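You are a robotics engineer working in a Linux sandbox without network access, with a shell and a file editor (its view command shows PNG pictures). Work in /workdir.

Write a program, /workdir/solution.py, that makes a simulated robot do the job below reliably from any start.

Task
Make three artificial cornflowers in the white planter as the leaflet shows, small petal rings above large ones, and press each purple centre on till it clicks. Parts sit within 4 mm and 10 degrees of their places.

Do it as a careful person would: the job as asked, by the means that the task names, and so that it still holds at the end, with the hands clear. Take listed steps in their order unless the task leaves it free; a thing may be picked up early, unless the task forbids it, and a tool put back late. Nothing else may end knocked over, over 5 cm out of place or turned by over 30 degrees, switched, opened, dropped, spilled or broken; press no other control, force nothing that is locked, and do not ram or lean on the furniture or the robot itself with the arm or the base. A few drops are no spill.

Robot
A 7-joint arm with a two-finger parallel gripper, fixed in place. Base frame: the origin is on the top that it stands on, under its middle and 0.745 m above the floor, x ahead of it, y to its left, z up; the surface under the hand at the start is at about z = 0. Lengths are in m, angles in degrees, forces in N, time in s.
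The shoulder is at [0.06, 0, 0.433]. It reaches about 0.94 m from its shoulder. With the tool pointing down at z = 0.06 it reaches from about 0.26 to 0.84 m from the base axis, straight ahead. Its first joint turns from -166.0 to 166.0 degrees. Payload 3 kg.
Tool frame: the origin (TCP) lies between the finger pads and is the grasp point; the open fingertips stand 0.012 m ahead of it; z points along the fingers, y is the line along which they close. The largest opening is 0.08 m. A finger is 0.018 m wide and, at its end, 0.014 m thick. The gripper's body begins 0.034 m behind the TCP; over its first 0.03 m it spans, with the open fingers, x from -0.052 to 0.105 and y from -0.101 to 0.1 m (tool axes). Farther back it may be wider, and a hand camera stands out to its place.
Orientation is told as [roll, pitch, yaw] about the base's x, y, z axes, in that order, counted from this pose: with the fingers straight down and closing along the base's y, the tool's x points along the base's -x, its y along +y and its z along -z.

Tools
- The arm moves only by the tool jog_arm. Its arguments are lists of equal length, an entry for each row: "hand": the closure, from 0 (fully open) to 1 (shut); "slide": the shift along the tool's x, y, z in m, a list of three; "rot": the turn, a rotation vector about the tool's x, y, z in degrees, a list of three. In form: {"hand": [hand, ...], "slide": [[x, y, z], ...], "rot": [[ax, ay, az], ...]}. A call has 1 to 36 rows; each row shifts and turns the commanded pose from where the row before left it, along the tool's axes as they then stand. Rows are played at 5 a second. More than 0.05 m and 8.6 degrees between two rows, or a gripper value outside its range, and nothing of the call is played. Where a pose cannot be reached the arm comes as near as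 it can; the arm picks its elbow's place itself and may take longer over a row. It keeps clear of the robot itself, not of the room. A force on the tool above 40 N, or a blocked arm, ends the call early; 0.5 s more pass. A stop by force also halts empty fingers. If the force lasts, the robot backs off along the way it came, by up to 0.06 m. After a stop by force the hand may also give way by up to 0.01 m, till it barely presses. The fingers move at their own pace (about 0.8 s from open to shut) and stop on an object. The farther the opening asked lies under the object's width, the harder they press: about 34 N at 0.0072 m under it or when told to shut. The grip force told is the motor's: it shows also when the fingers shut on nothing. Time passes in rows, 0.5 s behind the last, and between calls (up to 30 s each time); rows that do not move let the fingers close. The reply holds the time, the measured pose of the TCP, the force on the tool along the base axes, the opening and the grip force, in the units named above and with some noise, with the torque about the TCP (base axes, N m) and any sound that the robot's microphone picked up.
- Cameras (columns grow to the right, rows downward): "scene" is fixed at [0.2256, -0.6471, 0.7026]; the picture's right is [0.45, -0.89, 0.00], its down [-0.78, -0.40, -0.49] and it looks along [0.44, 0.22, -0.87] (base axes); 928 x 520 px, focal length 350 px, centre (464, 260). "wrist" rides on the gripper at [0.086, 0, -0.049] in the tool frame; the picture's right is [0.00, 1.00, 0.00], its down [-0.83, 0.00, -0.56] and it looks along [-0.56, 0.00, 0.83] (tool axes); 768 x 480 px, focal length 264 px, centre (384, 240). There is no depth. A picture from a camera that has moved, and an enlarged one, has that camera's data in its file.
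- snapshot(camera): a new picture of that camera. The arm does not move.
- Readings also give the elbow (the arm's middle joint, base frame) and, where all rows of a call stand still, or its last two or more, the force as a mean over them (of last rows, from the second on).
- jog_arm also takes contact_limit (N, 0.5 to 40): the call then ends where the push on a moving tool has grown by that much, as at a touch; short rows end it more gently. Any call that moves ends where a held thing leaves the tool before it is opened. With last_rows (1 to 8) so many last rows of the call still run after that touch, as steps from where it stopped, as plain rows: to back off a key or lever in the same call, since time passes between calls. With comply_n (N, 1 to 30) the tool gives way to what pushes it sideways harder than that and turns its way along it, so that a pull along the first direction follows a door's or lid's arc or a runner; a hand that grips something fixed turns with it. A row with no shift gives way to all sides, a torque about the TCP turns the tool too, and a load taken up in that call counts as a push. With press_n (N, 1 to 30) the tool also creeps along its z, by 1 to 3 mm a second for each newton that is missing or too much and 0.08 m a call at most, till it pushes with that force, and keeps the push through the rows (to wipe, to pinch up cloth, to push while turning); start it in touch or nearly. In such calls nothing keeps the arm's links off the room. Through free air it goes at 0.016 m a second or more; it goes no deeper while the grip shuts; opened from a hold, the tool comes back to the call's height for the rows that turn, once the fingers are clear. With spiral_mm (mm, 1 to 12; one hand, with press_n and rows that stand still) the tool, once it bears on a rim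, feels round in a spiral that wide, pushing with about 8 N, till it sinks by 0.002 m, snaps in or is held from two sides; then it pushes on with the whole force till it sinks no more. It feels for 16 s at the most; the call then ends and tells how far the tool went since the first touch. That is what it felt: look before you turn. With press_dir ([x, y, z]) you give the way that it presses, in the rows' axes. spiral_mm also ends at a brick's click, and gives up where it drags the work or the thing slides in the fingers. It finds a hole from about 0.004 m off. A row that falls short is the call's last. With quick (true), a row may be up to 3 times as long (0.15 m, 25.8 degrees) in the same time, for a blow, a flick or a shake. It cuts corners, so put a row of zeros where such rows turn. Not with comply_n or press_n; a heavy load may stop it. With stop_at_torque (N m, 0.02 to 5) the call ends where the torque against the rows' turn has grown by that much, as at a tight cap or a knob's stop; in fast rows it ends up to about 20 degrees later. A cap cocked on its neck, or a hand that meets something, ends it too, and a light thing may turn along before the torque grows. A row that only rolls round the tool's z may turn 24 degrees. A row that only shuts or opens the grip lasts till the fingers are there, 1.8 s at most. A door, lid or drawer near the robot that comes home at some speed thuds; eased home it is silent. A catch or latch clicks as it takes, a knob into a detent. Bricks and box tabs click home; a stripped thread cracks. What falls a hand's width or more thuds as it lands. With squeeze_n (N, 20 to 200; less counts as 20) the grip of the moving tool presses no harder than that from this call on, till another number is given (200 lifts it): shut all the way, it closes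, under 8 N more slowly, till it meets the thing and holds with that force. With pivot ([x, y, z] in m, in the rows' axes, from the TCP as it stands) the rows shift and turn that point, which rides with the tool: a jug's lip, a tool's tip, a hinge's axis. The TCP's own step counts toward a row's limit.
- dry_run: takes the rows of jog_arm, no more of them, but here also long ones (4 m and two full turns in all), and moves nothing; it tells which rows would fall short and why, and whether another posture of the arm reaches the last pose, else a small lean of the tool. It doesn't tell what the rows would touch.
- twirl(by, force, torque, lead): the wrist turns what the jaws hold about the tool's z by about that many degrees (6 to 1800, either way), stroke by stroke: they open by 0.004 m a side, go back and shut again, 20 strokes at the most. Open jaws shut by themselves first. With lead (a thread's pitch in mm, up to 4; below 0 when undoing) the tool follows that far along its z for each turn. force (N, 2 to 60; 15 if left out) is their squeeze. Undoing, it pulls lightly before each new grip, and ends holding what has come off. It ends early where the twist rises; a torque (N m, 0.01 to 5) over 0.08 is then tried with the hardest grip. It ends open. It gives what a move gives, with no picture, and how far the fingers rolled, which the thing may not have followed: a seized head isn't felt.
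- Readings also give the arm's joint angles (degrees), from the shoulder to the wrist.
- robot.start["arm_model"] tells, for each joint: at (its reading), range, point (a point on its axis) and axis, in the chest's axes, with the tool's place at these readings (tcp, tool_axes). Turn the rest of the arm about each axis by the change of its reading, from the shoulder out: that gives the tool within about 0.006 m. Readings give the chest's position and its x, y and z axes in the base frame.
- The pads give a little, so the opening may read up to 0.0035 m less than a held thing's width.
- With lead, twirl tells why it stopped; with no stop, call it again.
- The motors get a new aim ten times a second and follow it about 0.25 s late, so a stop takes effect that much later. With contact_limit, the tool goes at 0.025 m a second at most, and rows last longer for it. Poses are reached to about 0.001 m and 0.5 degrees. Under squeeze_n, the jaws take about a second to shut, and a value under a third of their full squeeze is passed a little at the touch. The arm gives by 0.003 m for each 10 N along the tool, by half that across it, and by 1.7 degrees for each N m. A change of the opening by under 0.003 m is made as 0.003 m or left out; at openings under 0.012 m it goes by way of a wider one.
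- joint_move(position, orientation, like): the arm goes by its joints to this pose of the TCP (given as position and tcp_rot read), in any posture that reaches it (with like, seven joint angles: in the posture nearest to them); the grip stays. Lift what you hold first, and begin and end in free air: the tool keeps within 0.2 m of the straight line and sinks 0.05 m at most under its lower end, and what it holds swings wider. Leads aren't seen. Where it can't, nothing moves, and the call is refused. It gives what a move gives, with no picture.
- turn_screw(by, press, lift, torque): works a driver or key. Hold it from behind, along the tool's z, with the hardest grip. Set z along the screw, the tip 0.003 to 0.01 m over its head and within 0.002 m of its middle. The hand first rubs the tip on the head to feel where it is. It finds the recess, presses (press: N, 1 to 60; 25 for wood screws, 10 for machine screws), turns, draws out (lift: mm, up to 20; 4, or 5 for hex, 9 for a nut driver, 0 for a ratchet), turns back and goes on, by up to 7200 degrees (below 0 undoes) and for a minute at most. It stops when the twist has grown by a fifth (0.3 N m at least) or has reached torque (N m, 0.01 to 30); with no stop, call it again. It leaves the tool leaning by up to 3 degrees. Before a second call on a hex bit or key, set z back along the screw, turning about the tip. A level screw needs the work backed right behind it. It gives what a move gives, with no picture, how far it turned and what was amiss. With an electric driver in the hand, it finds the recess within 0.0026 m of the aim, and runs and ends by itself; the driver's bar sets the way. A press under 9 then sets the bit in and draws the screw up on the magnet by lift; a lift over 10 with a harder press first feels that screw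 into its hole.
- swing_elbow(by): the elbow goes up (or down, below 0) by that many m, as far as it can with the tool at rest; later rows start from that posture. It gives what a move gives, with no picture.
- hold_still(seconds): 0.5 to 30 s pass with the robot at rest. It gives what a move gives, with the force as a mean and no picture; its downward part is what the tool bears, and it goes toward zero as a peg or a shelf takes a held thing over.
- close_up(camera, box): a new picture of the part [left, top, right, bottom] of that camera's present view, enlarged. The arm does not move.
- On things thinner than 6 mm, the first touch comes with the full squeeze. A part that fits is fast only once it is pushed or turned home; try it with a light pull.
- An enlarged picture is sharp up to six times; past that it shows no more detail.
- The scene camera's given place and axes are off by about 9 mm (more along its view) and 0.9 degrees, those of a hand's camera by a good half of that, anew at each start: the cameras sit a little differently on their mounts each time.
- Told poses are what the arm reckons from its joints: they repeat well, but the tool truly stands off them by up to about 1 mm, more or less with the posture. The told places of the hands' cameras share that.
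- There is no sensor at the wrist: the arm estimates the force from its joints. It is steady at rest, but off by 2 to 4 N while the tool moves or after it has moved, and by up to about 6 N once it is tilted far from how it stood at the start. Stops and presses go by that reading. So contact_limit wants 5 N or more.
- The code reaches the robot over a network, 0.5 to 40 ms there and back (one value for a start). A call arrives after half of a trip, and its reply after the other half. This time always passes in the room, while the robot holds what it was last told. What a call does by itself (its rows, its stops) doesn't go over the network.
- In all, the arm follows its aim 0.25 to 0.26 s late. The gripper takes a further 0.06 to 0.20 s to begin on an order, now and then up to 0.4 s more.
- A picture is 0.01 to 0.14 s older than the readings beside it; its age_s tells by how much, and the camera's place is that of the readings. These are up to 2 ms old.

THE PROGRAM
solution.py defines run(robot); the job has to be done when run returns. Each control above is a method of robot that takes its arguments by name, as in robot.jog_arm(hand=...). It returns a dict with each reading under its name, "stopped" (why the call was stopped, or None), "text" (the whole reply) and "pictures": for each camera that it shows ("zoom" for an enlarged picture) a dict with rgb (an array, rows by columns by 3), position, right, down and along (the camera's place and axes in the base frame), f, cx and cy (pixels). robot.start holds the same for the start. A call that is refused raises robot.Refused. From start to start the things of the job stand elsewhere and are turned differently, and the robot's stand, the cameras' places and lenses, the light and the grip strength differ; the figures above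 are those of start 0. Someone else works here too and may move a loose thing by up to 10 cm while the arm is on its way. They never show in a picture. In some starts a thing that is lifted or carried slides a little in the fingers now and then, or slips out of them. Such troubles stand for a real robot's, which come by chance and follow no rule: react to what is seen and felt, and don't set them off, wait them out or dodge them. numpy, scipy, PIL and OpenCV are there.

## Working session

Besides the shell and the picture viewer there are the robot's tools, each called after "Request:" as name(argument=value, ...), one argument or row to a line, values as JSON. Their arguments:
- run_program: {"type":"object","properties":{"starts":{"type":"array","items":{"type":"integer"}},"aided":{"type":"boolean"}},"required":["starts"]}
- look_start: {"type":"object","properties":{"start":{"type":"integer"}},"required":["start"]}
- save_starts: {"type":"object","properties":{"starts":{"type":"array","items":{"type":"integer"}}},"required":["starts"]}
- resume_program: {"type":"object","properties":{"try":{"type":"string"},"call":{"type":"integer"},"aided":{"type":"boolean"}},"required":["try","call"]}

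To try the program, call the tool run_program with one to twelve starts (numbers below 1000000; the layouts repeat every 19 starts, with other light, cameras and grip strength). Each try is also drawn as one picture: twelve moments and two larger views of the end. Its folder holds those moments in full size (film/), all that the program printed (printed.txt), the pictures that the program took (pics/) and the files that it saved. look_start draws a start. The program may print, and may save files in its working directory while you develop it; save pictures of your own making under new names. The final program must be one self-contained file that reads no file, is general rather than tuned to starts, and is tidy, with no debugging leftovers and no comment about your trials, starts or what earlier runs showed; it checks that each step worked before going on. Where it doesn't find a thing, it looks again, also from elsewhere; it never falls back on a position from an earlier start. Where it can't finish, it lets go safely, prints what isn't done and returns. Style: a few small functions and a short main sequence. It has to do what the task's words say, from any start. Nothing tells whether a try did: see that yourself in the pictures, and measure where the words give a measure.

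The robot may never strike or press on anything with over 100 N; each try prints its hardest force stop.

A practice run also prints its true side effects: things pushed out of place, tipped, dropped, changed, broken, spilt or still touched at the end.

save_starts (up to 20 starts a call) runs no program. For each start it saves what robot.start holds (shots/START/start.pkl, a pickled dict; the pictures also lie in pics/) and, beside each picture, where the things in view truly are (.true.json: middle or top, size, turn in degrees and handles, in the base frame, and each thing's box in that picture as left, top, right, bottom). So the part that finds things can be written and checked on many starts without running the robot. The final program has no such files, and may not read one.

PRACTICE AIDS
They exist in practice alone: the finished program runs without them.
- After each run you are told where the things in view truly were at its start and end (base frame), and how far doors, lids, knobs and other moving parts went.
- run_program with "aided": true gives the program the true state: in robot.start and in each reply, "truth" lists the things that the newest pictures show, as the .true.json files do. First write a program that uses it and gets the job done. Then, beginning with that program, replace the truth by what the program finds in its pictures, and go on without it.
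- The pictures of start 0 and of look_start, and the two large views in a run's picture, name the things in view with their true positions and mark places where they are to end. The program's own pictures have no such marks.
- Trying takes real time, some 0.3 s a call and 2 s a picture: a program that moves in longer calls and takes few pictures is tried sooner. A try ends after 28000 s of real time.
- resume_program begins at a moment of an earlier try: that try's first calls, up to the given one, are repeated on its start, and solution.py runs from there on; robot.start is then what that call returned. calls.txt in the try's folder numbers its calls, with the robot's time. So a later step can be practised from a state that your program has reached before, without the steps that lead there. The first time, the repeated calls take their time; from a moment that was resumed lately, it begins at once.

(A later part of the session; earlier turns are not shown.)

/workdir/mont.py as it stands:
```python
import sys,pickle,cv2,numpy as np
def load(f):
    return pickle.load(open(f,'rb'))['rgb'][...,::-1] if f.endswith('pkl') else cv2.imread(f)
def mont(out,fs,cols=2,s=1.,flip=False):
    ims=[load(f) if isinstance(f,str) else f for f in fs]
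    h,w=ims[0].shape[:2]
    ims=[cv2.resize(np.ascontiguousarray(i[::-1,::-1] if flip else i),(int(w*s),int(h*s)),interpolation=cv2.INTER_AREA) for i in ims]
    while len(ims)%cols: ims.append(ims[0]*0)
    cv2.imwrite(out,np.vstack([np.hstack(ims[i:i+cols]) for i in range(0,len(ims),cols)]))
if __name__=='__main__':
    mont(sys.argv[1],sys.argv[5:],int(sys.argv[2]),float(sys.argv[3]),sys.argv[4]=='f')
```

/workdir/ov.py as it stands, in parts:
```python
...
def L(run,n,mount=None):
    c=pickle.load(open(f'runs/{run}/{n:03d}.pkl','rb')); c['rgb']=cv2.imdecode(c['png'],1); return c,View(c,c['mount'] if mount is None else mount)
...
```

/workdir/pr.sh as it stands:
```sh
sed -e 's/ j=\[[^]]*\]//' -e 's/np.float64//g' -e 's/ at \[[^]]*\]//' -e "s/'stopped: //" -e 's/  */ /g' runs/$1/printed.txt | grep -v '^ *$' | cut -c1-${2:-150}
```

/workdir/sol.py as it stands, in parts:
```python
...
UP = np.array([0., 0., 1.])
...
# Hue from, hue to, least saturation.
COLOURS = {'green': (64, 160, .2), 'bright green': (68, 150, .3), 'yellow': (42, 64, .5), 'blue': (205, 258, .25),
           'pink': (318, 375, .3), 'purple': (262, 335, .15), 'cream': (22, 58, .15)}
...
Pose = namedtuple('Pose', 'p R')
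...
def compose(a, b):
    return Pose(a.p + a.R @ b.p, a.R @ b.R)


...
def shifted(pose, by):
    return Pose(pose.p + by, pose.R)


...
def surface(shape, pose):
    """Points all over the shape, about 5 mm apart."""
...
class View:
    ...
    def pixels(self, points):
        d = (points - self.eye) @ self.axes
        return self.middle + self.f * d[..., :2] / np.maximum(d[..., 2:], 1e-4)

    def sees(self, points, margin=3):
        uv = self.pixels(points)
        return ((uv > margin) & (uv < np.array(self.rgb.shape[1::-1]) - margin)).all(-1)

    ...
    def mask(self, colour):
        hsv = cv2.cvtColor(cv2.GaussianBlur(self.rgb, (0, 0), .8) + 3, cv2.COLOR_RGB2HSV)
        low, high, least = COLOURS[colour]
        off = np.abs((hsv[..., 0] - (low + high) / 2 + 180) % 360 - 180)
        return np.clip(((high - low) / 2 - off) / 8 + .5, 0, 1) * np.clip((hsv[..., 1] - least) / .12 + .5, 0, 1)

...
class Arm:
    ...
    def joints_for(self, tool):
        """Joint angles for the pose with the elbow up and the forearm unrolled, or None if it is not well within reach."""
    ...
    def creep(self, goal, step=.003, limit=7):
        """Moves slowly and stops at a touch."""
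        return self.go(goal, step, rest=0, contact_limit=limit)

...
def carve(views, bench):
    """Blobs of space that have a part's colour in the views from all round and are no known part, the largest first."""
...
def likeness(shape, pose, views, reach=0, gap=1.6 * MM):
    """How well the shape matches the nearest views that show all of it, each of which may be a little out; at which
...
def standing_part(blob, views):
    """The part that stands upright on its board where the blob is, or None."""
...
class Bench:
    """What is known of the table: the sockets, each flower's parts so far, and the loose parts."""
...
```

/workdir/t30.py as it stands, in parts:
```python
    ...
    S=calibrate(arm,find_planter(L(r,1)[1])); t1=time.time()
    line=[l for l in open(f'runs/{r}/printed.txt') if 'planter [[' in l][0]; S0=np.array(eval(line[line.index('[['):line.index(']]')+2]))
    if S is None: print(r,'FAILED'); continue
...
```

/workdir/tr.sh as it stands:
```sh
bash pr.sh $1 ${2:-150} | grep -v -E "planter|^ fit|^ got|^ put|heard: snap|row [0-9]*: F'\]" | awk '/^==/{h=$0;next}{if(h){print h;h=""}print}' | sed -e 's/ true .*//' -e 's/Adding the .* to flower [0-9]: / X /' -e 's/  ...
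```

```bash
cd /workdir; for s in 50 51 52 53; do echo "#### $s"; bash pr.sh 022_start$s 210 | grep -v -E "planter|fit stem tip|fit socket" | sed -e 's/ true .*//' -e 's/Adding the .* to flower [0-9]: / X /' -e 's/ \[[0-9, ]*\] mid/ mid/' | grep -v -E "^ lying|^ survey" | head -42; done
```

```text
#### 50
== 1 long stem t=68.8
 fit long stem [27, 28] d=[ 0.4 -1.3 -0.2] tilt=2.5 s=0.65 c=0.62
 got 1s t=112.3 p=[0.2078, -0.2483, 0.1752] r=[-3.0, -35.6, 118.5] w=0.0054 
 DEV drop at t=115.9 p=[0.307, -0.301, 0.1802] r=[-3.7, -35.5, 127.7] w=0.0054 
 X dev drop.
 grab [ 0.315 -0.28 0.012] [ 0. 0. -1.] 0.037
 ! t=234.6 p=[0.3146, -0.2806, 0.0119] r=[0.0, 0.3, -70.2] w=0.0374 ['stopped in row 5: F']
 ! t=240.9 p=[0.3162, -0.2807, 0.0718] r=[0.4, -0.4, -69.0] w=0.007 ['stopped in row 4: the held thing left the tool']
 X the long stem slipped out of the fingers.
 grab [ 0.273 -0.244 0.012] [ 0. 0. -1.] 0.015
 ! t=351.1 p=[0.2727, -0.2442, 0.02] r=[0.0, -0.1, 79.9] w=0.0141 ['stopped in row 9: F']
 X the fingers met something.
 grab [ 0.273 -0.244 0.012] [ 0. 0. -1.] 0.015
 ! t=467.0 p=[0.2727, -0.2441, 0.02] r=[0.0, -0.1, 80.1] w=0.0154 ['stopped in row 9: F']
 X the fingers met something.
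Not done: Adding the long stem to flower 2, and what depends on it.
== 2 short stem t=471.7
 fit short stem [113, 114] d=[ 1.4 -2.2 -0.2] tilt=0.5 s=0.62 c=0.60
 got 1s t=497.2 p=[0.1379, -0.2393, 0.1403] r=[0.0, -35.5, 102.3] w=0.0051 
 fit short stem [115] d=[-1.6 -1. -0.5] tilt=1.2 s=0.61 c=0.41
 fit short stem [118] d=[-0.1 0.3 0.5] tilt=0.3 s=0.72 c=0.69
 ! t=530.3 p=[0.5123, -0.3112, 0.122] r=[-0.4, -35.9, 142.2] w=0.0051 ['stopped in row 27: F']
 fit short stem [119] d=[0.1 0.3 0.2] tilt=0.4 s=0.48 c=0.33
 put 2s t=535.1 p=[0.5242, -0.3205, 0.1428] r=[-0.4, -35.9, 142.2] w=0.0173 
== 0 short stem t=540.0
 fit short stem [122, 123] d=[ 2.2 -2.1 -0.2] tilt=0.5 s=0.63 c=0.60
 got 1s t=567.4 p=[0.0637, -0.2355, 0.1409] r=[0.4, -35.5, 90.2] w=0.0054 
 DEV drop at t=570.3 p=[0.1401, -0.2843, 0.1589] r=[-0.1, -35.2, 98.7] w=0.0054 
 X dev drop.
 X no short stem is to be seen.
 X no short stem is to be seen.
 X no short stem is to be seen.
Not done: Adding the short stem to flower 1, and what depends on it.
mem 388
#### 51
== 1 long stem t=100.9
 fit long stem [30, 31] d=[ 0.9 1.3 -0.2] tilt=2.5 s=0.64 c=0.61
 got 1s t=138.3 p=[0.2106, -0.239, 0.1755] r=[-2.7, -36.0, 127.9] w=0.0052 
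 DEV drop at t=141.0 p=[0.261, -0.2647, 0.2006] r=[-2.4, -35.6, 130.0] w=0.0052 
 X dev drop.
 grab [ 0.19 -0.351 0.022] [ 0. 0. -1.] 0.031
 set down t=385.2 p=[0.38, -0.5001, 0.0388] r=[0.0, 0.0, 59.8] w=0.0801 
 X the long stem lay awkwardly and had to be moved.
 fit long stem [121, 122] d=[-1.5 0.4 -0. ] tilt=86.8 s=0.64 c=0.64
 ! t=632.0 p=[0.3928, -0.4802, 0.0117] r=[0.1, 1.3, -120.6] w=0.0151 ['stopped in row 5: F']
 got 1s t=637.0 p=[0.3923, -0.4799, 0.0419] r=[0.1, 1.3, -120.6] w=0.0044 
 fit long stem [123] d=[ 0.6 -0.2 0.2] tilt=48.3 s=0.54 c=0.30
 fit long stem [126] d=[-0. -0.4 -0.4] tilt=0.5 s=0.48 c=0.31
 ! t=663.7 p=[0.4215, -0.3201, 0.1416] r=[0.3, 88.0, -54.6] w=0.0044 ['stopped in row 27: F']
 fit long stem [127] d=[-0.6 -0. 0.1] tilt=0.5 s=0.46 c=0.34
 ! t=668.3 p=[0.4283, -0.331, 0.1425] r=[13.0, 87.7, -41.7] w=0.0174 ['out of reach, approached as far as the arm can: row 4 (row 4: the arm is stretched; short by 0.007 m and 0.0 degrees)']
 put 1s t=668.3 p=[0.4283, -0.331, 0.1425] r=[13.0, 87.7, -41.7] w=0.0174 ['out of reach, approached as far as the arm can: row 4 (row 4: the arm is stretched; short by 0.007 m and 0.0 degrees)']
== 2 short stem t=677.2
 fit short stem [130, 131] d=[-2.5 -0.5 -0.1] tilt=0.4 s=0.61 c=0.56
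 got 1s t=702.2 p=[0.1426, -0.2358, 0.1409] r=[0.1, -35.5, 114.7] w=0.0052 
 fit short stem [132] d=[-0.8 0.8 -0.3] tilt=0.8 s=0.59 c=0.27
 fit short stem [135] d=[-0. 0.4 0.3] tilt=0.2 s=0.65 c=0.47
 ! t=734.8 p=[0.5113, -0.3075, 0.1223] r=[-0.3, -36.1, 140.5] w=0.0052 ['stopped in row 27: F']
 fit short stem [136] d=[-0.2 0.1 -0.5] tilt=0.2 s=0.42 c=0.20
 put 2s t=739.8 p=[0.5227, -0.3167, 0.1426] r=[-0.3, -36.1, 140.5] w=0.0172 
== 0 short stem t=744.9
 fit short stem [139, 140] d=[ 0.2 0.9 -0.7] tilt=0.0 s=0.60 c=0.55
 got 1s t=772.5 p=[0.0673, -0.235, 0.1411] r=[-0.1, -35.2, 98.3] w=0.0052 
 DEV drop at t=774.9 p=[0.1082, -0.2684, 0.1568] r=[2.0, -34.2, 93.0] w=0.0052 
 X dev drop.
 fit short stem [179, 180] d=[ 0.3 0.5 -0.5] tilt=77.6 s=0.68 c=0.75
 ! t=985.7 p=[0.2216, -0.2263, 0.0418] r=[-0.2, 0.3, 74.1] w=0.0156 ['stopped in row 9: F']
 X the fingers met something.
 fit short stem [214, 215] d=[-1. 0.9 -0.6] tilt=77.4 s=0.68 c=0.77
 ! t=1167.1 p=[0.2224, -0.2266, 0.042] r=[0.1, 1.3, 74.4] w=0.0156 ['stopped in row 9: F']
 X the fingers met something.
 fit short stem [257, 258] d=[-2.5 0.9 -0.3] tilt=77.6 s=0.67 c=0.73
 ! t=1397.4 p=[0.2229, -0.2257, 0.042] r=[0.1, 1.6, 74.2] w=0.0156 ['stopped in row 9: F']
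 X the fingers met something.
Not done: Adding the short stem to flower 1, and what depends on it.
mem 401
#### 52
== 1 long stem t=111.0
 fit long stem [32, 33] d=[-0.2 -0.7 -0.1] tilt=2.4 s=0.65 c=0.64
 got 1s t=150.3 p=[0.2044, -0.2487, 0.1747] r=[-3.2, -35.4, 122.0] w=0.0053 
 fit long stem [34] d=[-0.1 -0.5 0.9] tilt=0.1 s=0.73 c=0.70
 fit long stem [37] d=[-0.5 -0.4 0.3] tilt=0.4 s=0.73 c=0.67
 ! t=182.6 p=[0.4076, -0.2984, 0.1562] r=[-0.1, -35.7, 136.0] w=0.0053 ['stopped in row 27: F']
 fit long stem [38] d=[ 0.1 -0.7 0. ] tilt=0.2 s=0.58 c=0.50
 put 2s t=187.7 p=[0.4184, -0.3089, 0.1769] r=[0.3, -35.7, 135.7] w=0.0175 
== 2 short stem t=192.6
 fit short stem [41, 42] d=[ 0.7 -0.6 0. ] tilt=0.2 s=0.65 c=0.63
 got 1s t=218.3 p=[0.135, -0.244, 0.1405] r=[-0.2, -34.6, 108.0] w=0.0053 
 DEV drop at t=221.8 p=[0.2582, -0.2717, 0.1826] r=[0.1, -35.0, 120.0] w=0.0053 
 X dev drop.
 fit short stem [70, 71] d=[-0.8 -0.4 -0.4] tilt=89.7 s=0.59 c=0.52
 ! t=338.7 p=[0.2582, -0.3955, 0.0216] r=[0.4, -9.9, 89.0] w=0.0152 ['stopped in row 9: F']
 X the fingers met something.
 fit short stem [99, 100] d=[-0.7 -0.7 -0.1] tilt=89.5 s=0.60 c=0.52
 ! t=453.8 p=[0.2579, -0.3961, 0.0215] r=[-0.1, -9.2, 88.6] w=0.015 ['stopped in row 9: F']
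 X the fingers met something.
 fit short stem [128, 129] d=[-1.1 -0. -0.3] tilt=89.8 s=0.60 c=0.53
 ! t=569.4 p=[0.2577, -0.3958, 0.0216] r=[-0.1, -9.3, 88.8] w=0.0143 ['stopped in row 9: F']
 X the fingers met something.
Not done: Adding the short stem to flower 3, and what depends on it.
== 0 short stem t=574.2
 fit short stem [130, 131] d=[-1.2 -0. -0.4] tilt=89.8 s=0.59 c=0.52
 ! t=595.2 p=[0.2583, -0.396, 0.0214] r=[0.0, -9.1, 89.0] w=0.0143 ['stopped in row 9: F']
 X the fingers met something.
 fit short stem [159, 160] d=[-0.6 -0.4 -0.4] tilt=89.8 s=0.60 c=0.52
 ! t=705.9 p=[0.258, -0.3954, 0.0214] r=[0.1, -9.6, 88.8] w=0.0161 ['stopped in row 9: F']
 X the fingers met something.
 fit short stem [188, 189] d=[-0.8 -0.4 -0.6] tilt=89.8 s=0.61 c=0.53
 ! t=819.2 p=[0.2578, -0.396, 0.0215] r=[0.0, -9.5, 88.7] w=0.0154 ['stopped in row 9: F']
 X the fingers met something.
 fit short stem [217, 218] d=[-1.7 -0.4 -0.4] tilt=89.5 s=0.59 c=0.52
 ! t=937.5 p=[0.2578, -0.3957, 0.0215] r=[0.1, -9.3, 88.8] w=0.0145 ['stopped in row 9: F']
 X the fingers met something.
Not done: Adding the short stem to flower 1, and what depends on it.
mem 372
#### 53
== 1 long stem t=69.0
 fit long stem [27, 28] d=[-0.1 -0.8 -0.1] tilt=2.3 s=0.70 c=0.71
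 got 1s t=114.0 p=[0.2055, -0.2427, 0.1754] r=[-2.4, -35.7, 121.4] w=0.0054 
 fit long stem [29] d=[-0.1 0.6 -0.2] tilt=0.2 s=0.71 c=0.60
 fit long stem [32] d=[-1.2 0.3 0.1] tilt=0.5 s=0.69 c=0.60
 fit long stem [33] d=[-0.4 -0.4 0.1] tilt=0.1 s=0.58 c=0.44
 put 2s t=151.0 p=[0.434, -0.3648, 0.1772] r=[0.3, -35.9, 129.2] w=0.0173 
== 2 short stem t=155.9
 fit short stem [36, 37] d=[ 0.8 -0.8 -0.6] tilt=0.1 s=0.63 c=0.69
 got 1s t=181.5 p=[0.134, -0.238, 0.1388] r=[0.4, -35.2, 101.7] w=0.0051 
 DEV drop at t=184.6 p=[0.2363, -0.2754, 0.1628] r=[-0.7, -34.7, 112.7] w=0.0051 
 X dev drop.
 fit short stem [67, 68] d=[ 0.7 -0.1 -0.6] tilt=0.3 s=0.66 c=0.70
 got 1s t=332.5 p=[0.0591, -0.2393, 0.1399] r=[0.0, -35.4, 90.1] w=0.0054 
 fit short stem [69] d=[-0.3 1.2 0.7] tilt=0.2 s=0.70 c=0.64
 ! t=347.5 p=[0.5902, -0.3754, 0.3224] r=[-0.1, -34.8, 144.4] w=0.0 ['heard: thud', 'stopped in row 4: the held thing left the tool']
 X the short stem slipped out of the fingers.
 fit short stem [105, 106] d=[-0.1 0.2 -0. ] tilt=65.3 s=0.75 c=0.75
 got 5s t=536.7 p=[0.5878, -0.3737, 0.0749] r=[-13.4, 1.0, -7.3] w=0.0054 
 fit short stem [107] d=[0.8 0.3 4.5] tilt=25.3 s=0.56 c=0.60
 fit short stem [110] d=[-0.8 -1.2 3.7] tilt=0.9 s=0.63 c=0.50
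 ! t=563.3 p=[0.5174, -0.3617, 0.1436] r=[0.1, 64.2, -95.7] w=0.0054 ['stopped in row 6: F']
 fit short stem [111] d=[-0.2 -0.3 2.4] tilt=0.4 s=0.64 c=0.51
 X the short stem did not go on.
 fit short stem [114] d=[-0.8 1.4 -0.9] tilt=25.0 s=0.56 c=0.51
 fit short stem [117] d=[0.1 0.1 1.3] tilt=0.1 s=0.45 c=0.41
 ! t=604.1 p=[0.5122, -0.3633, 0.1085] r=[-1.6, 64.9, 7.9] w=0.0051 ['stopped in row 28: F']
 fit short stem [118] d=[ 1.1 -0.3 1.8] tilt=0.4 s=0.61 c=0.36
 put 1s t=608.9 p=[0.5341, -0.3598, 0.1197] r=[-1.4, 64.9, 7.5] w=0.0173 
== 0 short stem t=616.1
 grab [ 0.205 -0.284 0.025] [ 0. 0. -1.] 0.015
 set down t=668.5 p=[0.3797, -0.5003, 0.0416] r=[0.0, 0.0, 120.3] w=0.0299 
 X the short stem lay awkwardly and had to be moved.
 grab [ 0.383 -0.49 0.013] [ 0. 0. -1.] 0.015
 ! t=814.7 p=[0.3852, -0.494, 0.0157] r=[0.1, 0.7, 119.3] w=0.015 ['the forearm leant on something, up to 25 N']
 ! t=815.6 p=[0.3851, -0.494, 0.0156] r=[0.1, 0.7, 119.3] w=0.015 ['the forearm leant on something, up to 24 N']
 X the fingers met something.
 ! t=816.9 p=[0.3847, -0.4939, 0.0153] r=[0.2, 0.4, 119.2] w=0.035 ['the forearm leant on something, up to 24 N']
 ! t=819.5 p=[0.3834, -0.49, 0.0613] r=[0.2, 0.0, 119.3] w=0.035 ['the forearm leant on something, up to 20 N']
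 grab [ 0.383 -0.49 0.013] [ 0. 0. -1.] 0.015
 ! t=965.8 p=[0.3847, -0.4919, 0.0164] r=[0.0, 0.5, 119.5] w=0.015 ['the forearm leant on something, up to 16 N']
 ! t=967.7 p=[0.3846, -0.4918, 0.0136] r=[-0.1, 0.0, 119.7] w=0.015 ['the forearm leant on something, up to 33 N', 'hardest press of base, trunk or arm so far: 33 N']
```

```bash
cd /workdir; ls runs/022_start53/film; grep -n "forearm" runs/022_start53/printed.txt | cut -c1-200 | head -8; grep -l "leant" runs/*/printed.txt; python3 - <<'E'
import glob
from PIL import Image
f=sorted(glob.glob('runs/022_start53/film/*')); print([Image.open(x).size for x in f])
E
```

```text
00_0s.png
01_39s.png
02_65s.png
03_122s.png
04_175s.png
05_216s.png
06_341s.png
07_444s.png
08_637s.png
09_881s.png
10_979s.png
11_1130s.png
59:   ! t=814.7 p=[0.3852, -0.494, 0.0157] r=[0.1, 0.7, 119.3] j=[-57, 53, 0, 109, -1, 18, -175] w=0.015 ['the forearm leant on something, up to 25 N']
60:   ! t=815.6 p=[0.3851, -0.494, 0.0156] r=[0.1, 0.7, 119.3] j=[-57, 53, 0, 109, -1, 18, -175] w=0.015 ['the forearm leant on something, up to 24 N']
62:   ! t=816.9 p=[0.3847, -0.4939, 0.0153] r=[0.2, 0.4, 119.2] j=[-57, 53, 0, 109, -1, 18, -175] w=0.035 ['the forearm leant on something, up to 24 N']
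63:   ! t=819.5 p=[0.3834, -0.49, 0.0613] r=[0.2, 0.0, 119.3] j=[-57, 45, 0, 113, -2, 21, -175] w=0.035 ['the forearm leant on something, up to 20 N']
70:   ! t=965.8 p=[0.3847, -0.4919, 0.0164] r=[0.0, 0.5, 119.5] j=[-57, 52, 0, 109, -1, 18, -175] w=0.015 ['the forearm leant on something, up to 16 N']
71:   ! t=967.7 p=[0.3846, -0.4918, 0.0136] r=[-0.1, 0.0, 119.7] j=[-57, 53, 0, 109, -1, 18, -176] w=0.015 ['the forearm leant on something, up to 33 N', 'hardest press of base, trunk or arm so far: 3
72:   ! t=968.9 p=[0.3832, -0.4929, 0.0135] r=[-0.1, 0.3, 119.6] j=[-57, 53, 0, 109, -1, 18, -176] w=0.015 ['the forearm leant on something, up to 42 N', 'hardest press of base, trunk or arm so far: 4
73:   ! t=970.2 p=[0.3854, -0.4926, 0.0137] r=[-0.1, 0.8, 119.5] j=[-57, 53, 0, 109, -1, 17, -175] w=0.015 ['the forearm leant on something, up to 28 N', 'hardest press of base, trunk or arm so far: 4
runs/005_start12/printed.txt
runs/005_start17/printed.txt
runs/005_start5/printed.txt
runs/005_start8/printed.txt
runs/016_start43/printed.txt
runs/022_start53/printed.txt
[(640, 400), (640, 400), (640, 400), (640, 400), (640, 400), (640, 400), (640, 400), (640, 400), (640, 400), (640, 400), (640, 400), (640, 400)]
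```

View /workdir/runs/022_start53/film.png

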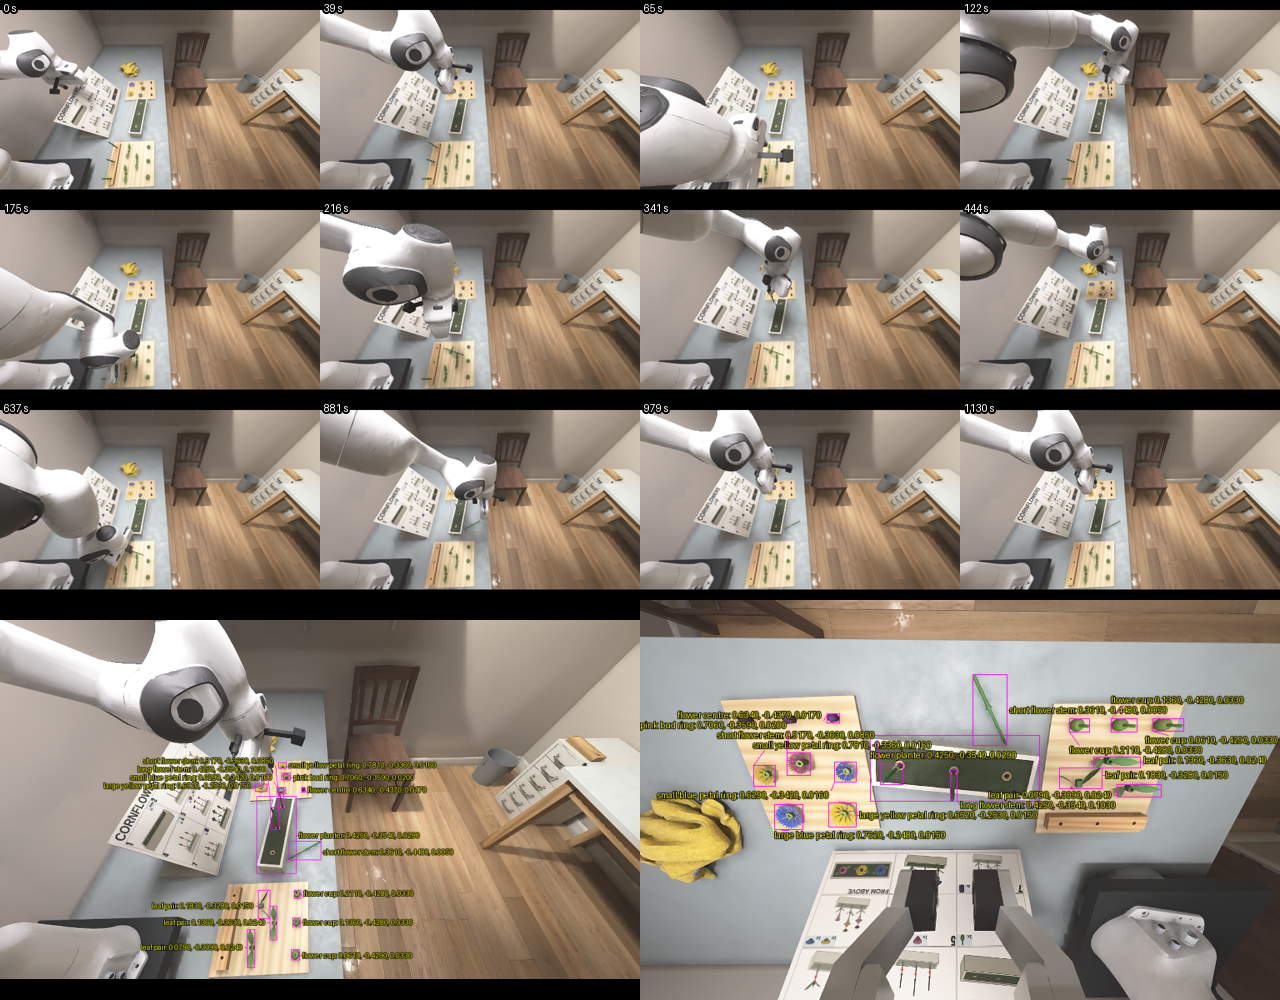

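```bash
cd /workdir; grep -h -B3 "leant" runs/016_start43/printed.txt | cut -c1-220 | head -8; grep -h "planter \[\[" runs/016_start43/printed.txt | head -1; grep -h "leant" runs/005*/printed.txt | cut -c1-200 | head -5; python3 - <<'E'
from ov import *
class R: start=pickle.load(open('shots/0/start.pkl','rb'))
arm=Arm(R); m=arm.model
for k in m: print(k,np.round(m[k],3).tolist())
def wrist(q):
    pose=Pose(np.array(R.start['chest position'],float),np.eye(3)); T=Rotation.from_rotvec(np.array(m['axis'])*(q-np.array(m['at']))[:,None],degrees=True).as_matrix(); out=[]
    for Rr,p,a in zip(T,np.array(m['point']),np.array(m['axis'])):
        out.append((pose.p+pose.R@p,pose.R@a)); pose=compose(pose,Pose(p-Rr@p,Rr))
    return out
W=wrist(np.array([-57,53,0,109,-1,18,-175.]))
for p,a in W: print(p.round(3),a.round(2))
p,a=W[5]; d=np.array([.425,-.354,.185])-p; print('along',d@a,'radial',np.linalg.norm(d-a*(d@a)))
E
```

```text
  fit leaf pair [54, 55] at [ 0.0786 -0.2917  0.0076] d=[0.2 0.1 0.3] tilt=0.5 s=0.76 c=0.64
  got 1s t=322.2 p=[0.078, -0.2919, 0.057] r=[0.4, -0.5, 3.2] j=[-162, -85, 124, 158, 120, 74, -145] w=0.0119 
  fit leaf pair [56] at [ 0.326  -0.3064  0.2204] d=[-0.1 -0.3  0.4] tilt=0.2 s=0.52 c=0.32
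   ! t=335.4 p=[0.3226, -0.3144, 0.24] r=[0.1, 0.2, 26.7] j=[-135, -77, 89, 147, 82, 80, -128] w=0.0119 ['the upper arm leant on something, up to 36 N', 'hardest press of base, trunk or arm so far: 33 N', 'stopped in row
--
   ! t=357.0 p=[0.3259, -0.3057, 0.2324] r=[0.2, 0.1, 27.1] j=[-133, -77, 90, 148, 83, 79, -128] w=0.0238 ['hardest press of base, trunk or arm so far: 33 N']
   ! t=357.9 p=[0.3257, -0.3069, 0.2322] r=[0.3, 0.1, 27.1] j=[-134, -77, 90, 148, 83, 79, -128] w=0.0238 ['hardest press of base, trunk or arm so far: 33 N']
   ! t=359.2 p=[0.3402, -0.3357, 0.2318] r=[0.5, 0.1, 27.1] j=[-140, -77, 91, 142, 82, 80, -128] w=0.0238 ['hardest press of base, trunk or arm so far: 33 N']
  planter [[0.3256, -0.3061, 0.0546], [0.4178, -0.3028, 0.0543], [0.5102, -0.2996, 0.0541]] [ 0.0018  0.0021 -0.0088  0.007  -0.0059  0.002 ]
stem01 t=38.3 p=[0.238, -0.287, 0.2334] r=[0.7, -15.6, 150.9] F=[2.3, 0.9, -0.8] w=0.0799 g=0.0 stopped in row 5: the arm was blocked (upper arm on something outside); the commanded pose is now the me
stem01 t=37.7 p=[0.2576, -0.2834, 0.2402] r=[2.2, -12.0, 148.8] F=[2.3, -2.1, 0.7] w=0.08 g=0.0 stopped in row 5: the arm was blocked (upper arm on something outside); the commanded pose is now the me
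stem11 t=43.9 p=[0.1724, -0.2375, 0.1971] r=[-0.2, -20.6, 137.0] F=[2.6, -0.7, -0.3] w=0.08 g=0.2 stopped in row 3: the arm was blocked (upper arm on something outside); the commanded pose is now the 
stem01 t=37.9 p=[0.2636, -0.2898, 0.2383] r=[0.3, -12.3, 150.0] F=[-0.9, 0.8, 0.7] w=0.0802 g=0.1 stopped in row 5: the arm was blocked (upper arm on something outside); the commanded pose is now the 
stem11 t=43.7 p=[0.1556, -0.2371, 0.1929] r=[-0.4, -21.1, 140.4] F=[-1.3, -1.9, 1.5] w=0.0802 g=0.1 stopped in row 3: the arm was blocked (upper arm on something outside); the commanded pose is now th
at [16.36, -15.69, -44.07, 147.35, -15.49, 45.15, -15.69]
range [[-164.0, 164.0], [-99.0, 99.0], [-164.0, 164.0], [6.0, 174.0], [-164.0, 164.0], [-33.0, 179.0], [-209.0, 119.0]]
point [[0.06, 0.0, 0.0], [0.06, 0.0, 0.0], [-0.022, -0.024, 0.304], [0.049, -0.063, 0.32], [0.359, -0.172, 0.106], [0.359, -0.172, 0.106], [0.444, -0.196, -0.001]]
axis [[0.0, 0.0, 1.0], [-0.282, 0.96, 0.0], [-0.26, -0.076, 0.963], [0.44, 0.878, 0.188], [0.682, -0.191, -0.706], [0.268, 0.963, -0.001], [-0.001, -0.001, -1.0]]Traceback (most recent call last):
  File "<stdin>", line 4, in <module>
    return _wrapfunc(a, 'round', decimals=decimals, out=out)
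    return _wrapit(obj, method, *args, **kwds)
    result = getattr(arr, method)(*args, **kwds)
numpy._core._exceptions._UFuncOutputCastingError: Cannot cast ufunc 'multiply' output from dtype('float64') to dtype('bool') with casting rule 'same_kind'
```

View /workdir/runs/022_start53/film/04_175s.png

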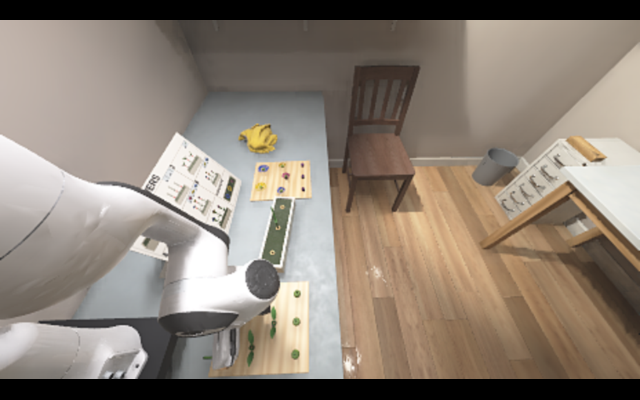

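```bash
cd /workdir; python3 - <<'E'
from ov import *
import re
class R: start=pickle.load(open('shots/0/start.pkl','rb'))
arm=Arm(R); m=arm.model
def wrist(q):
    pose=Pose(np.array(R.start['chest position'],float),np.eye(3)); T=Rotation.from_rotvec(np.array(m['axis'])*(q-np.array(m['at']))[:,None],degrees=True).as_matrix(); out=[]
    for Rr,p,a in zip(T,np.array(m['point']),np.array(m['axis'])):
        out.append((pose.p+pose.R@p,pose.R@a)); pose=compose(pose,Pose(p-Rr@p,Rr))
    return out
for q in ([-57,53,0,109,-1,18,-175.],[-57,45,0,113,-2,21,-175.]):
    p,a=wrist(np.array(q))[5]; d=np.array([.425,-.354,.185])-p; print(p.round(3),a.round(2),'along',d@a,'radial',np.linalg.norm(d-a*(d@a)))
rows=[]
for f in sorted(glob.glob('runs/01[5-9]*/printed.txt')+glob.glob('runs/02*/printed.txt')):
    for l in open(f):
        if l.startswith(('  got','  put')):
            q=eval(re.search(r'j=(\[.*?\])',l)[1]); rows.append((f[5:16],l[2:5],re.search(r'p=(\[.*?\])',l)[1],q))
print(len(rows))
for r in rows:
    if abs(r[3][2])>30 or abs(r[3][4])>70: print(*r)
E
```

```text
[ 0.332 -0.418  0.218] [ 0.83  0.56 -0.01] along 0.11347264291345706 radial 0.032085004956807314
[ 0.333 -0.421  0.273] [ 0.82  0.57 -0.01] along 0.1145451039305104 radial 0.08662182608253984
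577
016_start36 put [0.4107, -0.3433, 0.1756] [-52, 20, 10, 136, 128, 13, -149]
016_start37 got [0.0773, -0.3202, 0.0564] [34, -43, -144, 149, -103, 24, -20]
016_start37 put [0.3189, -0.3125, 0.1589] [52, -40, -114, 147, -72, 39, -31]
016_start43 got [0.078, -0.2919, 0.057] [-162, -85, 124, 158, 120, 74, -145]
016_start43 put [0.3261, -0.3057, 0.1578] [-137, -79, 102, 146, 94, 74, -129]
017_start23 put [0.5219, -0.3002, 0.2229] [2, 42, -42, 99, 26, 81, -13]
017_start26 put [0.5364, -0.3339, 0.2211] [-3, 46, -40, 92, 24, 82, -19]
017_start27 put [0.4989, -0.325, 0.1569] [14, 42, -48, 123, 52, 39, 87]
017_start27 put [0.5071, -0.3283, 0.2244] [5, 35, -44, 112, 24, 62, -25]
017_start34 got [0.0794, -0.3103, 0.0565] [-84, 33, -11, 146, -109, 2, 7]
021_start45 put [0.5365, -0.3337, 0.221] [-3, 46, -39, 92, 23, 82, -18]
021_start49 put [0.5295, -0.3263, 0.2229] [-1, 44, -40, 95, 21, 80, -21]
```

```bash
cd /workdir; for f in runs/01[5-9]*/printed.txt runs/021*/printed.txt; do grep -h "got" $f | grep -E "p=\[0\.0[5-9][0-9]*, -0\.(2[89]|3[0-4])" | sed -e "s|^ *got [0-9]*s t=[0-9.]*|${f:5:11}|" | cut -c1-120; done; grep -n "^3[0-9][0-9] \|^2[5-9][0-9] " runs/016_start43/calls.txt | awk '$2>285 && $2<325' | tr '\n' ' '
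```

```text
015_start25 p=[0.0797, -0.2995, 0.0561] r=[0.1, 0.1, 7.6] j=[-83, 33, -4, 163, -8, -16, -87] w=0.0119 
015_start26 p=[0.0948, -0.2902, 0.0564] r=[0.3, -0.3, 8.6] j=[-83, 32, -1, 165, -3, -17, -90] w=0.012 
015_start30 p=[0.0879, -0.3303, 0.0566] r=[0.2, -0.3, 8.0] j=[-86, 32, 0, 159, 0, -11, -93] w=0.0118 
015_start32 p=[0.0846, -0.3036, 0.0569] r=[0.1, -0.3, 7.4] j=[-85, 32, -2, 163, -4, -15, -89] w=0.0118 
015_start33 p=[0.079, -0.3152, 0.0564] r=[-0.3, -0.1, 8.1] j=[-86, 32, -1, 162, -3, -14, -93] w=0.0118 
015_start34 p=[0.0772, -0.3099, 0.0559] r=[-0.2, -0.5, 8.3] j=[-87, 33, -2, 162, -6, -15, -91] w=0.0117 
015_start35 p=[0.0749, -0.3031, 0.0566] r=[0.0, -0.1, 6.5] j=[-88, 32, 1, 163, 1, -16, -95] w=0.0117 
016_start37 p=[0.0773, -0.3202, 0.0564] r=[-0.2, -0.2, 7.3] j=[34, -43, -144, 149, -103, 24, -20] w=0.0118 
016_start42 p=[0.0773, -0.3291, 0.0575] r=[-0.1, -0.4, 10.4] j=[-96, 35, 20, 153, 60, -13, -150] w=0.0119 
016_start43 p=[0.078, -0.2919, 0.057] r=[0.4, -0.5, 3.2] j=[-162, -85, 124, 158, 120, 74, -145] w=0.0119 
017_start23 p=[0.0766, -0.3283, 0.057] r=[0.7, -0.4, 10.1] j=[-88, 32, 2, 159, 3, -10, -100] w=0.0118 
017_start25 p=[0.0801, -0.2994, 0.0565] r=[0.2, -0.2, 7.4] j=[-86, 32, 0, 164, -1, -16, -93] w=0.0119 
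017_start26 p=[0.0945, -0.2897, 0.0563] r=[0.3, -0.8, 8.5] j=[-86, 32, 2, 165, 0, -17, -93] w=0.012 
017_start27 p=[0.0788, -0.3153, 0.0576] r=[0.2, -0.3, 7.9] j=[-88, 32, 1, 161, 1, -13, -96] w=0.0118 
017_start31 p=[0.0779, -0.3081, 0.0554] r=[0.0, -0.1, 5.0] j=[-87, 33, 1, 162, 1, -15, -93] w=0.0119 
017_start34 p=[0.0794, -0.3103, 0.0565] r=[-0.3, 8.1, 7.9] j=[-84, 33, -11, 146, -109, 2, 7] w=0.0117 
021_start45 p=[0.0958, -0.2889, 0.0559] r=[-0.1, 0.0, 8.6] j=[-83, 33, 1, 165, 1, -18, -92] w=0.0119 
```

```bash
cd /workdir; grep -v "fit \|planter" runs/016_start43/printed.txt | head -22 | cut -c1-200; echo; grep -v "fit \|planter" runs/016_start37/printed.txt | sed -n '/== 2 leaf/,/put/p' | cut -c1-200; awk '$2>283 && $2<325' runs/016_start43/calls.txt | tr '\n' ';'; diff bak/p2.py p2.py | head; ls -la bak
```

```text
  survey 15s 17 missing [] []
== 1 long stem t=64.6
  got 1s t=107.6 p=[0.2089, -0.2368, 0.176] r=[-2.9, -35.4, 120.6] j=[-67, 8, 7, 153, 2, 54, -181] w=0.0053 
   ! t=139.6 p=[0.4183, -0.3027, 0.1577] r=[-0.1, -35.3, 136.9] j=[-54, 33, 14, 115, -6, 68, -173] w=0.0053 ['stopped in row 27: F']
  put 2s t=144.4 p=[0.4286, -0.3123, 0.1783] r=[-0.1, -35.3, 136.9] j=[-54, 33, 14, 112, -6, 72, -173] w=0.0175 
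== 2 short stem t=149.3
  got 1s t=175.4 p=[0.0642, -0.2211, 0.1415] r=[-0.3, -35.0, 68.1] j=[-93, 9, -1, 163, 16, 42, -177] w=0.0053 
   ! t=212.9 p=[0.5123, -0.3002, 0.1226] r=[0.1, -35.6, 152.1] j=[-50, 49, 21, 94, -18, 76, -173] w=0.0053 ['stopped in row 27: F']
  put 2s t=217.9 p=[0.5254, -0.307, 0.1436] r=[0.1, -35.6, 152.1] j=[-50, 49, 21, 90, -18, 80, -174] w=0.0171 
== 0 short stem t=223.0
  got 1s t=247.7 p=[0.1402, -0.2284, 0.1414] r=[0.0, -35.4, 112.5] j=[-69, 12, -1, 159, -2, 45, -181] w=0.0053 
  put 2s t=287.8 p=[0.3215, -0.3229, 0.1422] r=[0.4, -36.0, 76.6] j=[-66, 26, 6, 133, 27, 53, -158] w=0.0171 
== 0 leaf pair t=293.1
  got 1s t=322.2 p=[0.078, -0.2919, 0.057] r=[0.4, -0.5, 3.2] j=[-162, -85, 124, 158, 120, 74, -145] w=0.0119 
   ! t=335.4 p=[0.3226, -0.3144, 0.24] r=[0.1, 0.2, 26.7] j=[-135, -77, 89, 147, 82, 80, -128] w=0.0119 ['the upper arm leant on something, up to 36 N', 'hardest press of base, trunk or arm so far: 33
   ! t=336.6 p=[0.3253, -0.3059, 0.2389] r=[0.0, 0.2, 27.2] j=[-133, -77, 89, 148, 82, 80, -128] w=0.0119 ['hardest press of base, trunk or arm so far: 33 N']
   ! t=339.4 p=[0.325, -0.3065, 0.1818] r=[0.7, 0.0, 26.8] j=[-136, -78, 98, 147, 90, 76, -129] w=0.0119 ['hardest press of base, trunk or arm so far: 33 N']
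   ! t=340.4 p=[0.3251, -0.3065, 0.1817] r=[0.7, 0.0, 26.8] j=[-136, -78, 98, 147, 90, 76, -129] w=0.0119 ['hardest press of base, trunk or arm so far: 33 N']
   ! t=341.9 p=[0.3254, -0.3066, 0.1726] r=[0.7, 0.0, 26.8] j=[-136, -78, 100, 146, 91, 75, -129] w=0.0119 ['hardest press of base, trunk or arm so far: 33 N']
   ! t=342.8 p=[0.3258, -0.3054, 0.1723] r=[0.7, 0.0, 26.8] j=[-136, -78, 100, 147, 91, 75, -129] w=0.0119 ['hardest press of base, trunk or arm so far: 33 N']
   ! t=343.7 p=[0.3256, -0.3063, 0.1722] r=[0.7, 0.0, 26.8] j=[-136, -78, 100, 146, 91, 75, -129] w=0.0119 ['hardest press of base, trunk or arm so far: 33 N']
   ! t=344.6 p=[0.3255, -0.3064, 0.1732] r=[0.7, 0.0, 26.8] j=[-136, -78, 100, 146, 91, 75, -129] w=0.0119 ['hardest press of base, trunk or arm so far: 33 N']

== 2 leaf pair t=502.9
  got 0s t=530.8 p=[0.1332, -0.3754, 0.0553] r=[-0.1, 0.0, 2.3] j=[-79, 33, 0, 151, 3, -5, -84] w=0.0118 
  put 1s t=565.8 p=[0.501, -0.2947, 0.1562] r=[-0.3, 0.8, 40.5] j=[-43, 26, 8, 130, -11, 24, -66] w=0.0237 
188 283.6 s hold_still;189 283.6 s close_up;190 285.3 s jog_arm;191 286.3 s hold_still;192 287.8 s jog_arm;193 289.1 s jog_arm;194 290.0 s jog_arm;195 291.3 s jog_arm;196 291.3 s close_up;197 293.1 s jog_arm;198 293.1 s close_up;199 294.6 s jog_arm;200 297.7 s joint_move;201 303.8 s jog_arm;202 305.1 s jog_arm;203 305.1 s close_up;204 306.9 s jog_arm;205 306.9 s close_up;206 309.6 s jog_arm;207 310.5 s jog_arm;208 311.4 s jog_arm;209 312.3 s jog_arm;210 314.6 s jog_arm;211 316.1 s jog_arm;212 317.1 s jog_arm;213 318.0 s jog_arm;214 320.1 s jog_arm;215 322.2 s jog_arm;total 84
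drwxr-xr-x 2 agent agent  4096 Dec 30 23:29 .
drwxr-xr-x 8 agent agent  4096 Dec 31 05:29 ..
-rw-r--r-- 1 agent agent  2072 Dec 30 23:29 dev.py
-rw-r--r-- 1 agent agent   959 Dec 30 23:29 dev2.py
-rw-r--r-- 1 agent agent 15270 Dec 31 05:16 p1.py
-rw-r--r-- 1 agent agent  9361 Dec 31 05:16 p2.py
-rw-r--r-- 1 agent agent 13152 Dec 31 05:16 p3.py
-rw-r--r-- 1 agent agent 22714 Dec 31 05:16 p4.py
```

```bash
cd /workdir; cat sol.py > solution.py; cat >> solution.py <<'E'

def run(robot):
    arm = Arm(robot)
    def show(t): print(t, arm.reading['time_s'], arm.reading['position'], arm.reading['tcp_rot'], [round(x) for x in arm.reading['joint angles']])
    show('start'); print('nominal', arm.joints_for(arm.pose))
    for dz in (.04, .04, .04):
        arm.creep(shifted(arm.pose, -dz * UP), .02, 10); show('down')
    print(' ' * 1500)
E
```

```text
(no output)
```

Request:
resume_program(
  try="016_start43",
  call=200,
  aided=true,
)

```text
start 43: the program ran to its end; ended at 304 s after 3 calls; force stops 0; side effects: none; picture: runs/023_start43/film.png
truly, at the start (base frame, m): flower planter middle [0.418, -0.302, 0.029], turned 2.0 degrees; short flower stem middle [0.14, -0.226, 0.073], turned -5.0 degrees; leaf pair middle [0.079, -0.291, 0.024], turned 3.0 degrees; flower cup middle [0.05, -0.409, 0.033], turned -5.0 degrees; large blue petal ring middle [0.765, -0.248, 0.015], turned -2.0 degrees; small blue petal ring middle [0.625, -0.331, 0.016], turned -2.0 degrees; long flower stem middle [0.213, -0.234, 0.091], turned -5.0 degrees; leaf pair middle [0.19, -0.3, 0.024], turned -11.0 degrees; flower cup middle [0.125, -0.415, 0.033], turned -5.0 degrees; large yellow petal ring middle [0.655, -0.244, 0.015], turned -2.0 degrees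; small yellow petal ring middle [0.777, -0.337, 0.016], turned -2.0 degrees; short flower stem middle [0.066, -0.22, 0.073], turned -5.0 degrees; leaf pair middle [0.13, -0.351, 0.024], turned -2.0 degrees; flower cup middle [0.2, -0.421, 0.033], turned -5.0 degrees; pink bud ring middle [0.701, -0.354, 0.02], turned -2.0 degrees; flower centre middle [0.623, -0.426, 0.017], turned -2.0 degrees
truly, at the end (base frame, m): flower planter middle [0.418, -0.302, 0.029], turned 2.0 degrees; short flower stem middle [0.326, -0.306, 0.085], turned -38.0 degrees; leaf pair middle [0.079, -0.291, 0.024], turned 3.0 degrees; flower cup middle [0.05, -0.409, 0.033], turned -5.0 degrees; large blue petal ring middle [0.765, -0.248, 0.015], turned -2.0 degrees; small blue petal ring middle [0.625, -0.331, 0.016], turned -2.0 degrees; long flower stem middle [0.418, -0.302, 0.103], turned 12.0 degrees; leaf pair middle [0.19, -0.3, 0.024], turned -11.0 degrees; flower cup middle [0.125, -0.416, 0.033], turned -5.0 degrees; large yellow petal ring middle [0.655, -0.244, 0.015], turned -2.0 degrees; small yellow petal ring middle [0.777, -0.337, 0.016], turned -2.0 degrees; short flower stem middle [0.51, -0.298, 0.085], turned 77.0 degrees; leaf pair middle [0.13, -0.351, 0.024], turned -2.0 degrees; flower cup middle [0.2, -0.422, 0.033], turned -5.0 degrees; pink bud ring middle [0.701, -0.354, 0.02], turned -2.0 degrees; flower centre middle [0.623, -0.426, 0.017], turned -2.0 degrees
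start 297.7 [0.0769, -0.2926, 0.2322] [0.5, -0.6, 2.3] [-151, -72, 85, 168, 81, 75, -140]
nominal None
down 299.8 [0.0774, -0.2926, 0.1919] [0.6, -0.5, 2.3] [-154, -70, 95, 167, 90, 71, -142]
down 301.9 [0.0777, -0.2927, 0.1523] [0.5, -0.6, 2.3] [-159, -70, 104, 165, 98, 68, -145]
down 304.0 [0.0777, -0.2926, 0.1122] [0.5, -0.5, 2.3] [-163, -71, 113, 162, 106, 66, -147]
```

```bash
cd /workdir; head -8 runs/023*/printed.txt | cut -c1-200
```

```text
start 297.7 [0.0769, -0.2926, 0.2322] [0.5, -0.6, 2.3] [-151, -72, 85, 168, 81, 75, -140]
nominal None
down 299.8 [0.0774, -0.2926, 0.1919] [0.6, -0.5, 2.3] [-154, -70, 95, 167, 90, 71, -142]
down 301.9 [0.0777, -0.2927, 0.1523] [0.5, -0.6, 2.3] [-159, -70, 104, 165, 98, 68, -145]
down 304.0 [0.0777, -0.2926, 0.1122] [0.5, -0.5, 2.3] [-163, -71, 113, 162, 106, 66, -147]
                                                                                                                                                                                                        
```

```bash
cd /workdir; grep -n "fit stem tip\|lying" runs/022_start50/printed.txt | tail -6 | cut -c1-120; cat > t35.py <<'E'
from ov import *
import sys
r=sys.argv[1]; n0=int(sys.argv[2]); C=[L(r,n) for n in range(n0,n0+18)]; V=[c[1] for c in C]
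b=Bench(); line=[l for l in open(f'runs/{r}/printed.txt') if 'planter [[' in l][-1]; b.sockets=np.array(eval(line[line.index('[['):line.index(']]')+2]))
for blob in carve(V,b):
    if all(np.linalg.norm(surface(*part) - np.median(blob.points, 0), axis=1).min() > .016 for part in b.parts):
        p=standing_part(blob,V)
        if p: b.parts.append(p)
        if blob.colour=='green': print(len(blob.points),np.median(blob.points,0).round(3),np.ptp(blob.points,axis=0).round(3),p and (p.shape.name,round(likeness(*p,V)[0],2)))
print('left')
for blob in carve(V,b): print(blob.colour,len(blob.points),np.median(blob.points,0).round(3),np.ptp(blob.points,axis=0).round(3))
q=np.array([eval(sys.argv[3])]); ims=[]
for v in V:
    if v.sees(q).all():
        u=v.pixels(q)[0]; im=cv2.getRectSubPix(v.rgb,(240,200),tuple(map(float,u))); m=cv2.getRectSubPix(v.mask('bright green').astype('f4'),(240,200),tuple(map(float,u)))
        ims+=[im.astype('u1')[...,::-1].copy(),cv2.cvtColor((m*255).astype('u1'),cv2.COLOR_GRAY2BGR)]
mont('v/a.png',ims,4)
E
python3 t35.py 022_start50 156 "0.178,-0.245,0.035"
```

```text
47:  fit stem tip [126, 127] at [ 0.3423 -0.3753  0.1524] d=[2.3 3.3 2.8] tilt=0.5 s=0.23 c=0.01
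48:  lying 14s long stem 429 [146, 147, 148, 149, 150, 151] mid=[ 0.2617 -0.3075  0.0047] tilt=89 s=0.80 true [([0.262, 
52:  fit stem tip [154, 155] at [ 0.3414 -0.384   0.1497] d=[ 1.4 -5.5  0.1] tilt=0.5 s=0.21 c=0.05
53:  lying 13s long stem 426 [174, 175, 176, 177, 178, 179] mid=[ 0.2621 -0.3076  0.0047] tilt=89 s=0.82 true [([0.262, 
57:  fit stem tip [182, 183] at [ 0.3411 -0.385   0.1488] d=[ 1.2 -6.4 -0.8] tilt=0.6 s=0.24 c=0.05
58:  lying 15s long stem 426 [202, 203, 204, 205, 206, 207] mid=[ 0.2616 -0.3076  0.0042] tilt=89 s=0.80 true [([0.262, 
1154 [ 0.179 -0.311  0.032] [0.075 0.141 0.045] None
992 [ 0.071 -0.308  0.029] [0.078 0.024 0.054] ('leaf pair', np.float64(0.72))
824 [ 0.119 -0.365  0.029] [0.078 0.021 0.057] ('leaf pair', np.float64(0.75))
426 [ 0.26  -0.308  0.005] [0.033 0.159 0.015] None
304 [ 0.053 -0.428  0.029] [0.018 0.015 0.051] ('cup', np.float64(0.67))
255 [ 0.203 -0.434  0.029] [0.018 0.015 0.048] ('cup', np.float64(0.65))
227 [ 0.128 -0.431  0.029] [0.018 0.015 0.048] ('cup', np.float64(0.61))
left
green 1154 [ 0.179 -0.311  0.032] [0.075 0.141 0.045]
yellow 556 [ 0.872 -0.221  0.092] [0.036 0.039 0.069]
green 426 [ 0.26  -0.308  0.005] [0.033 0.159 0.015]
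yellow 131 [ 0.845 -0.257  0.128] [0.066 0.018 0.075]
```

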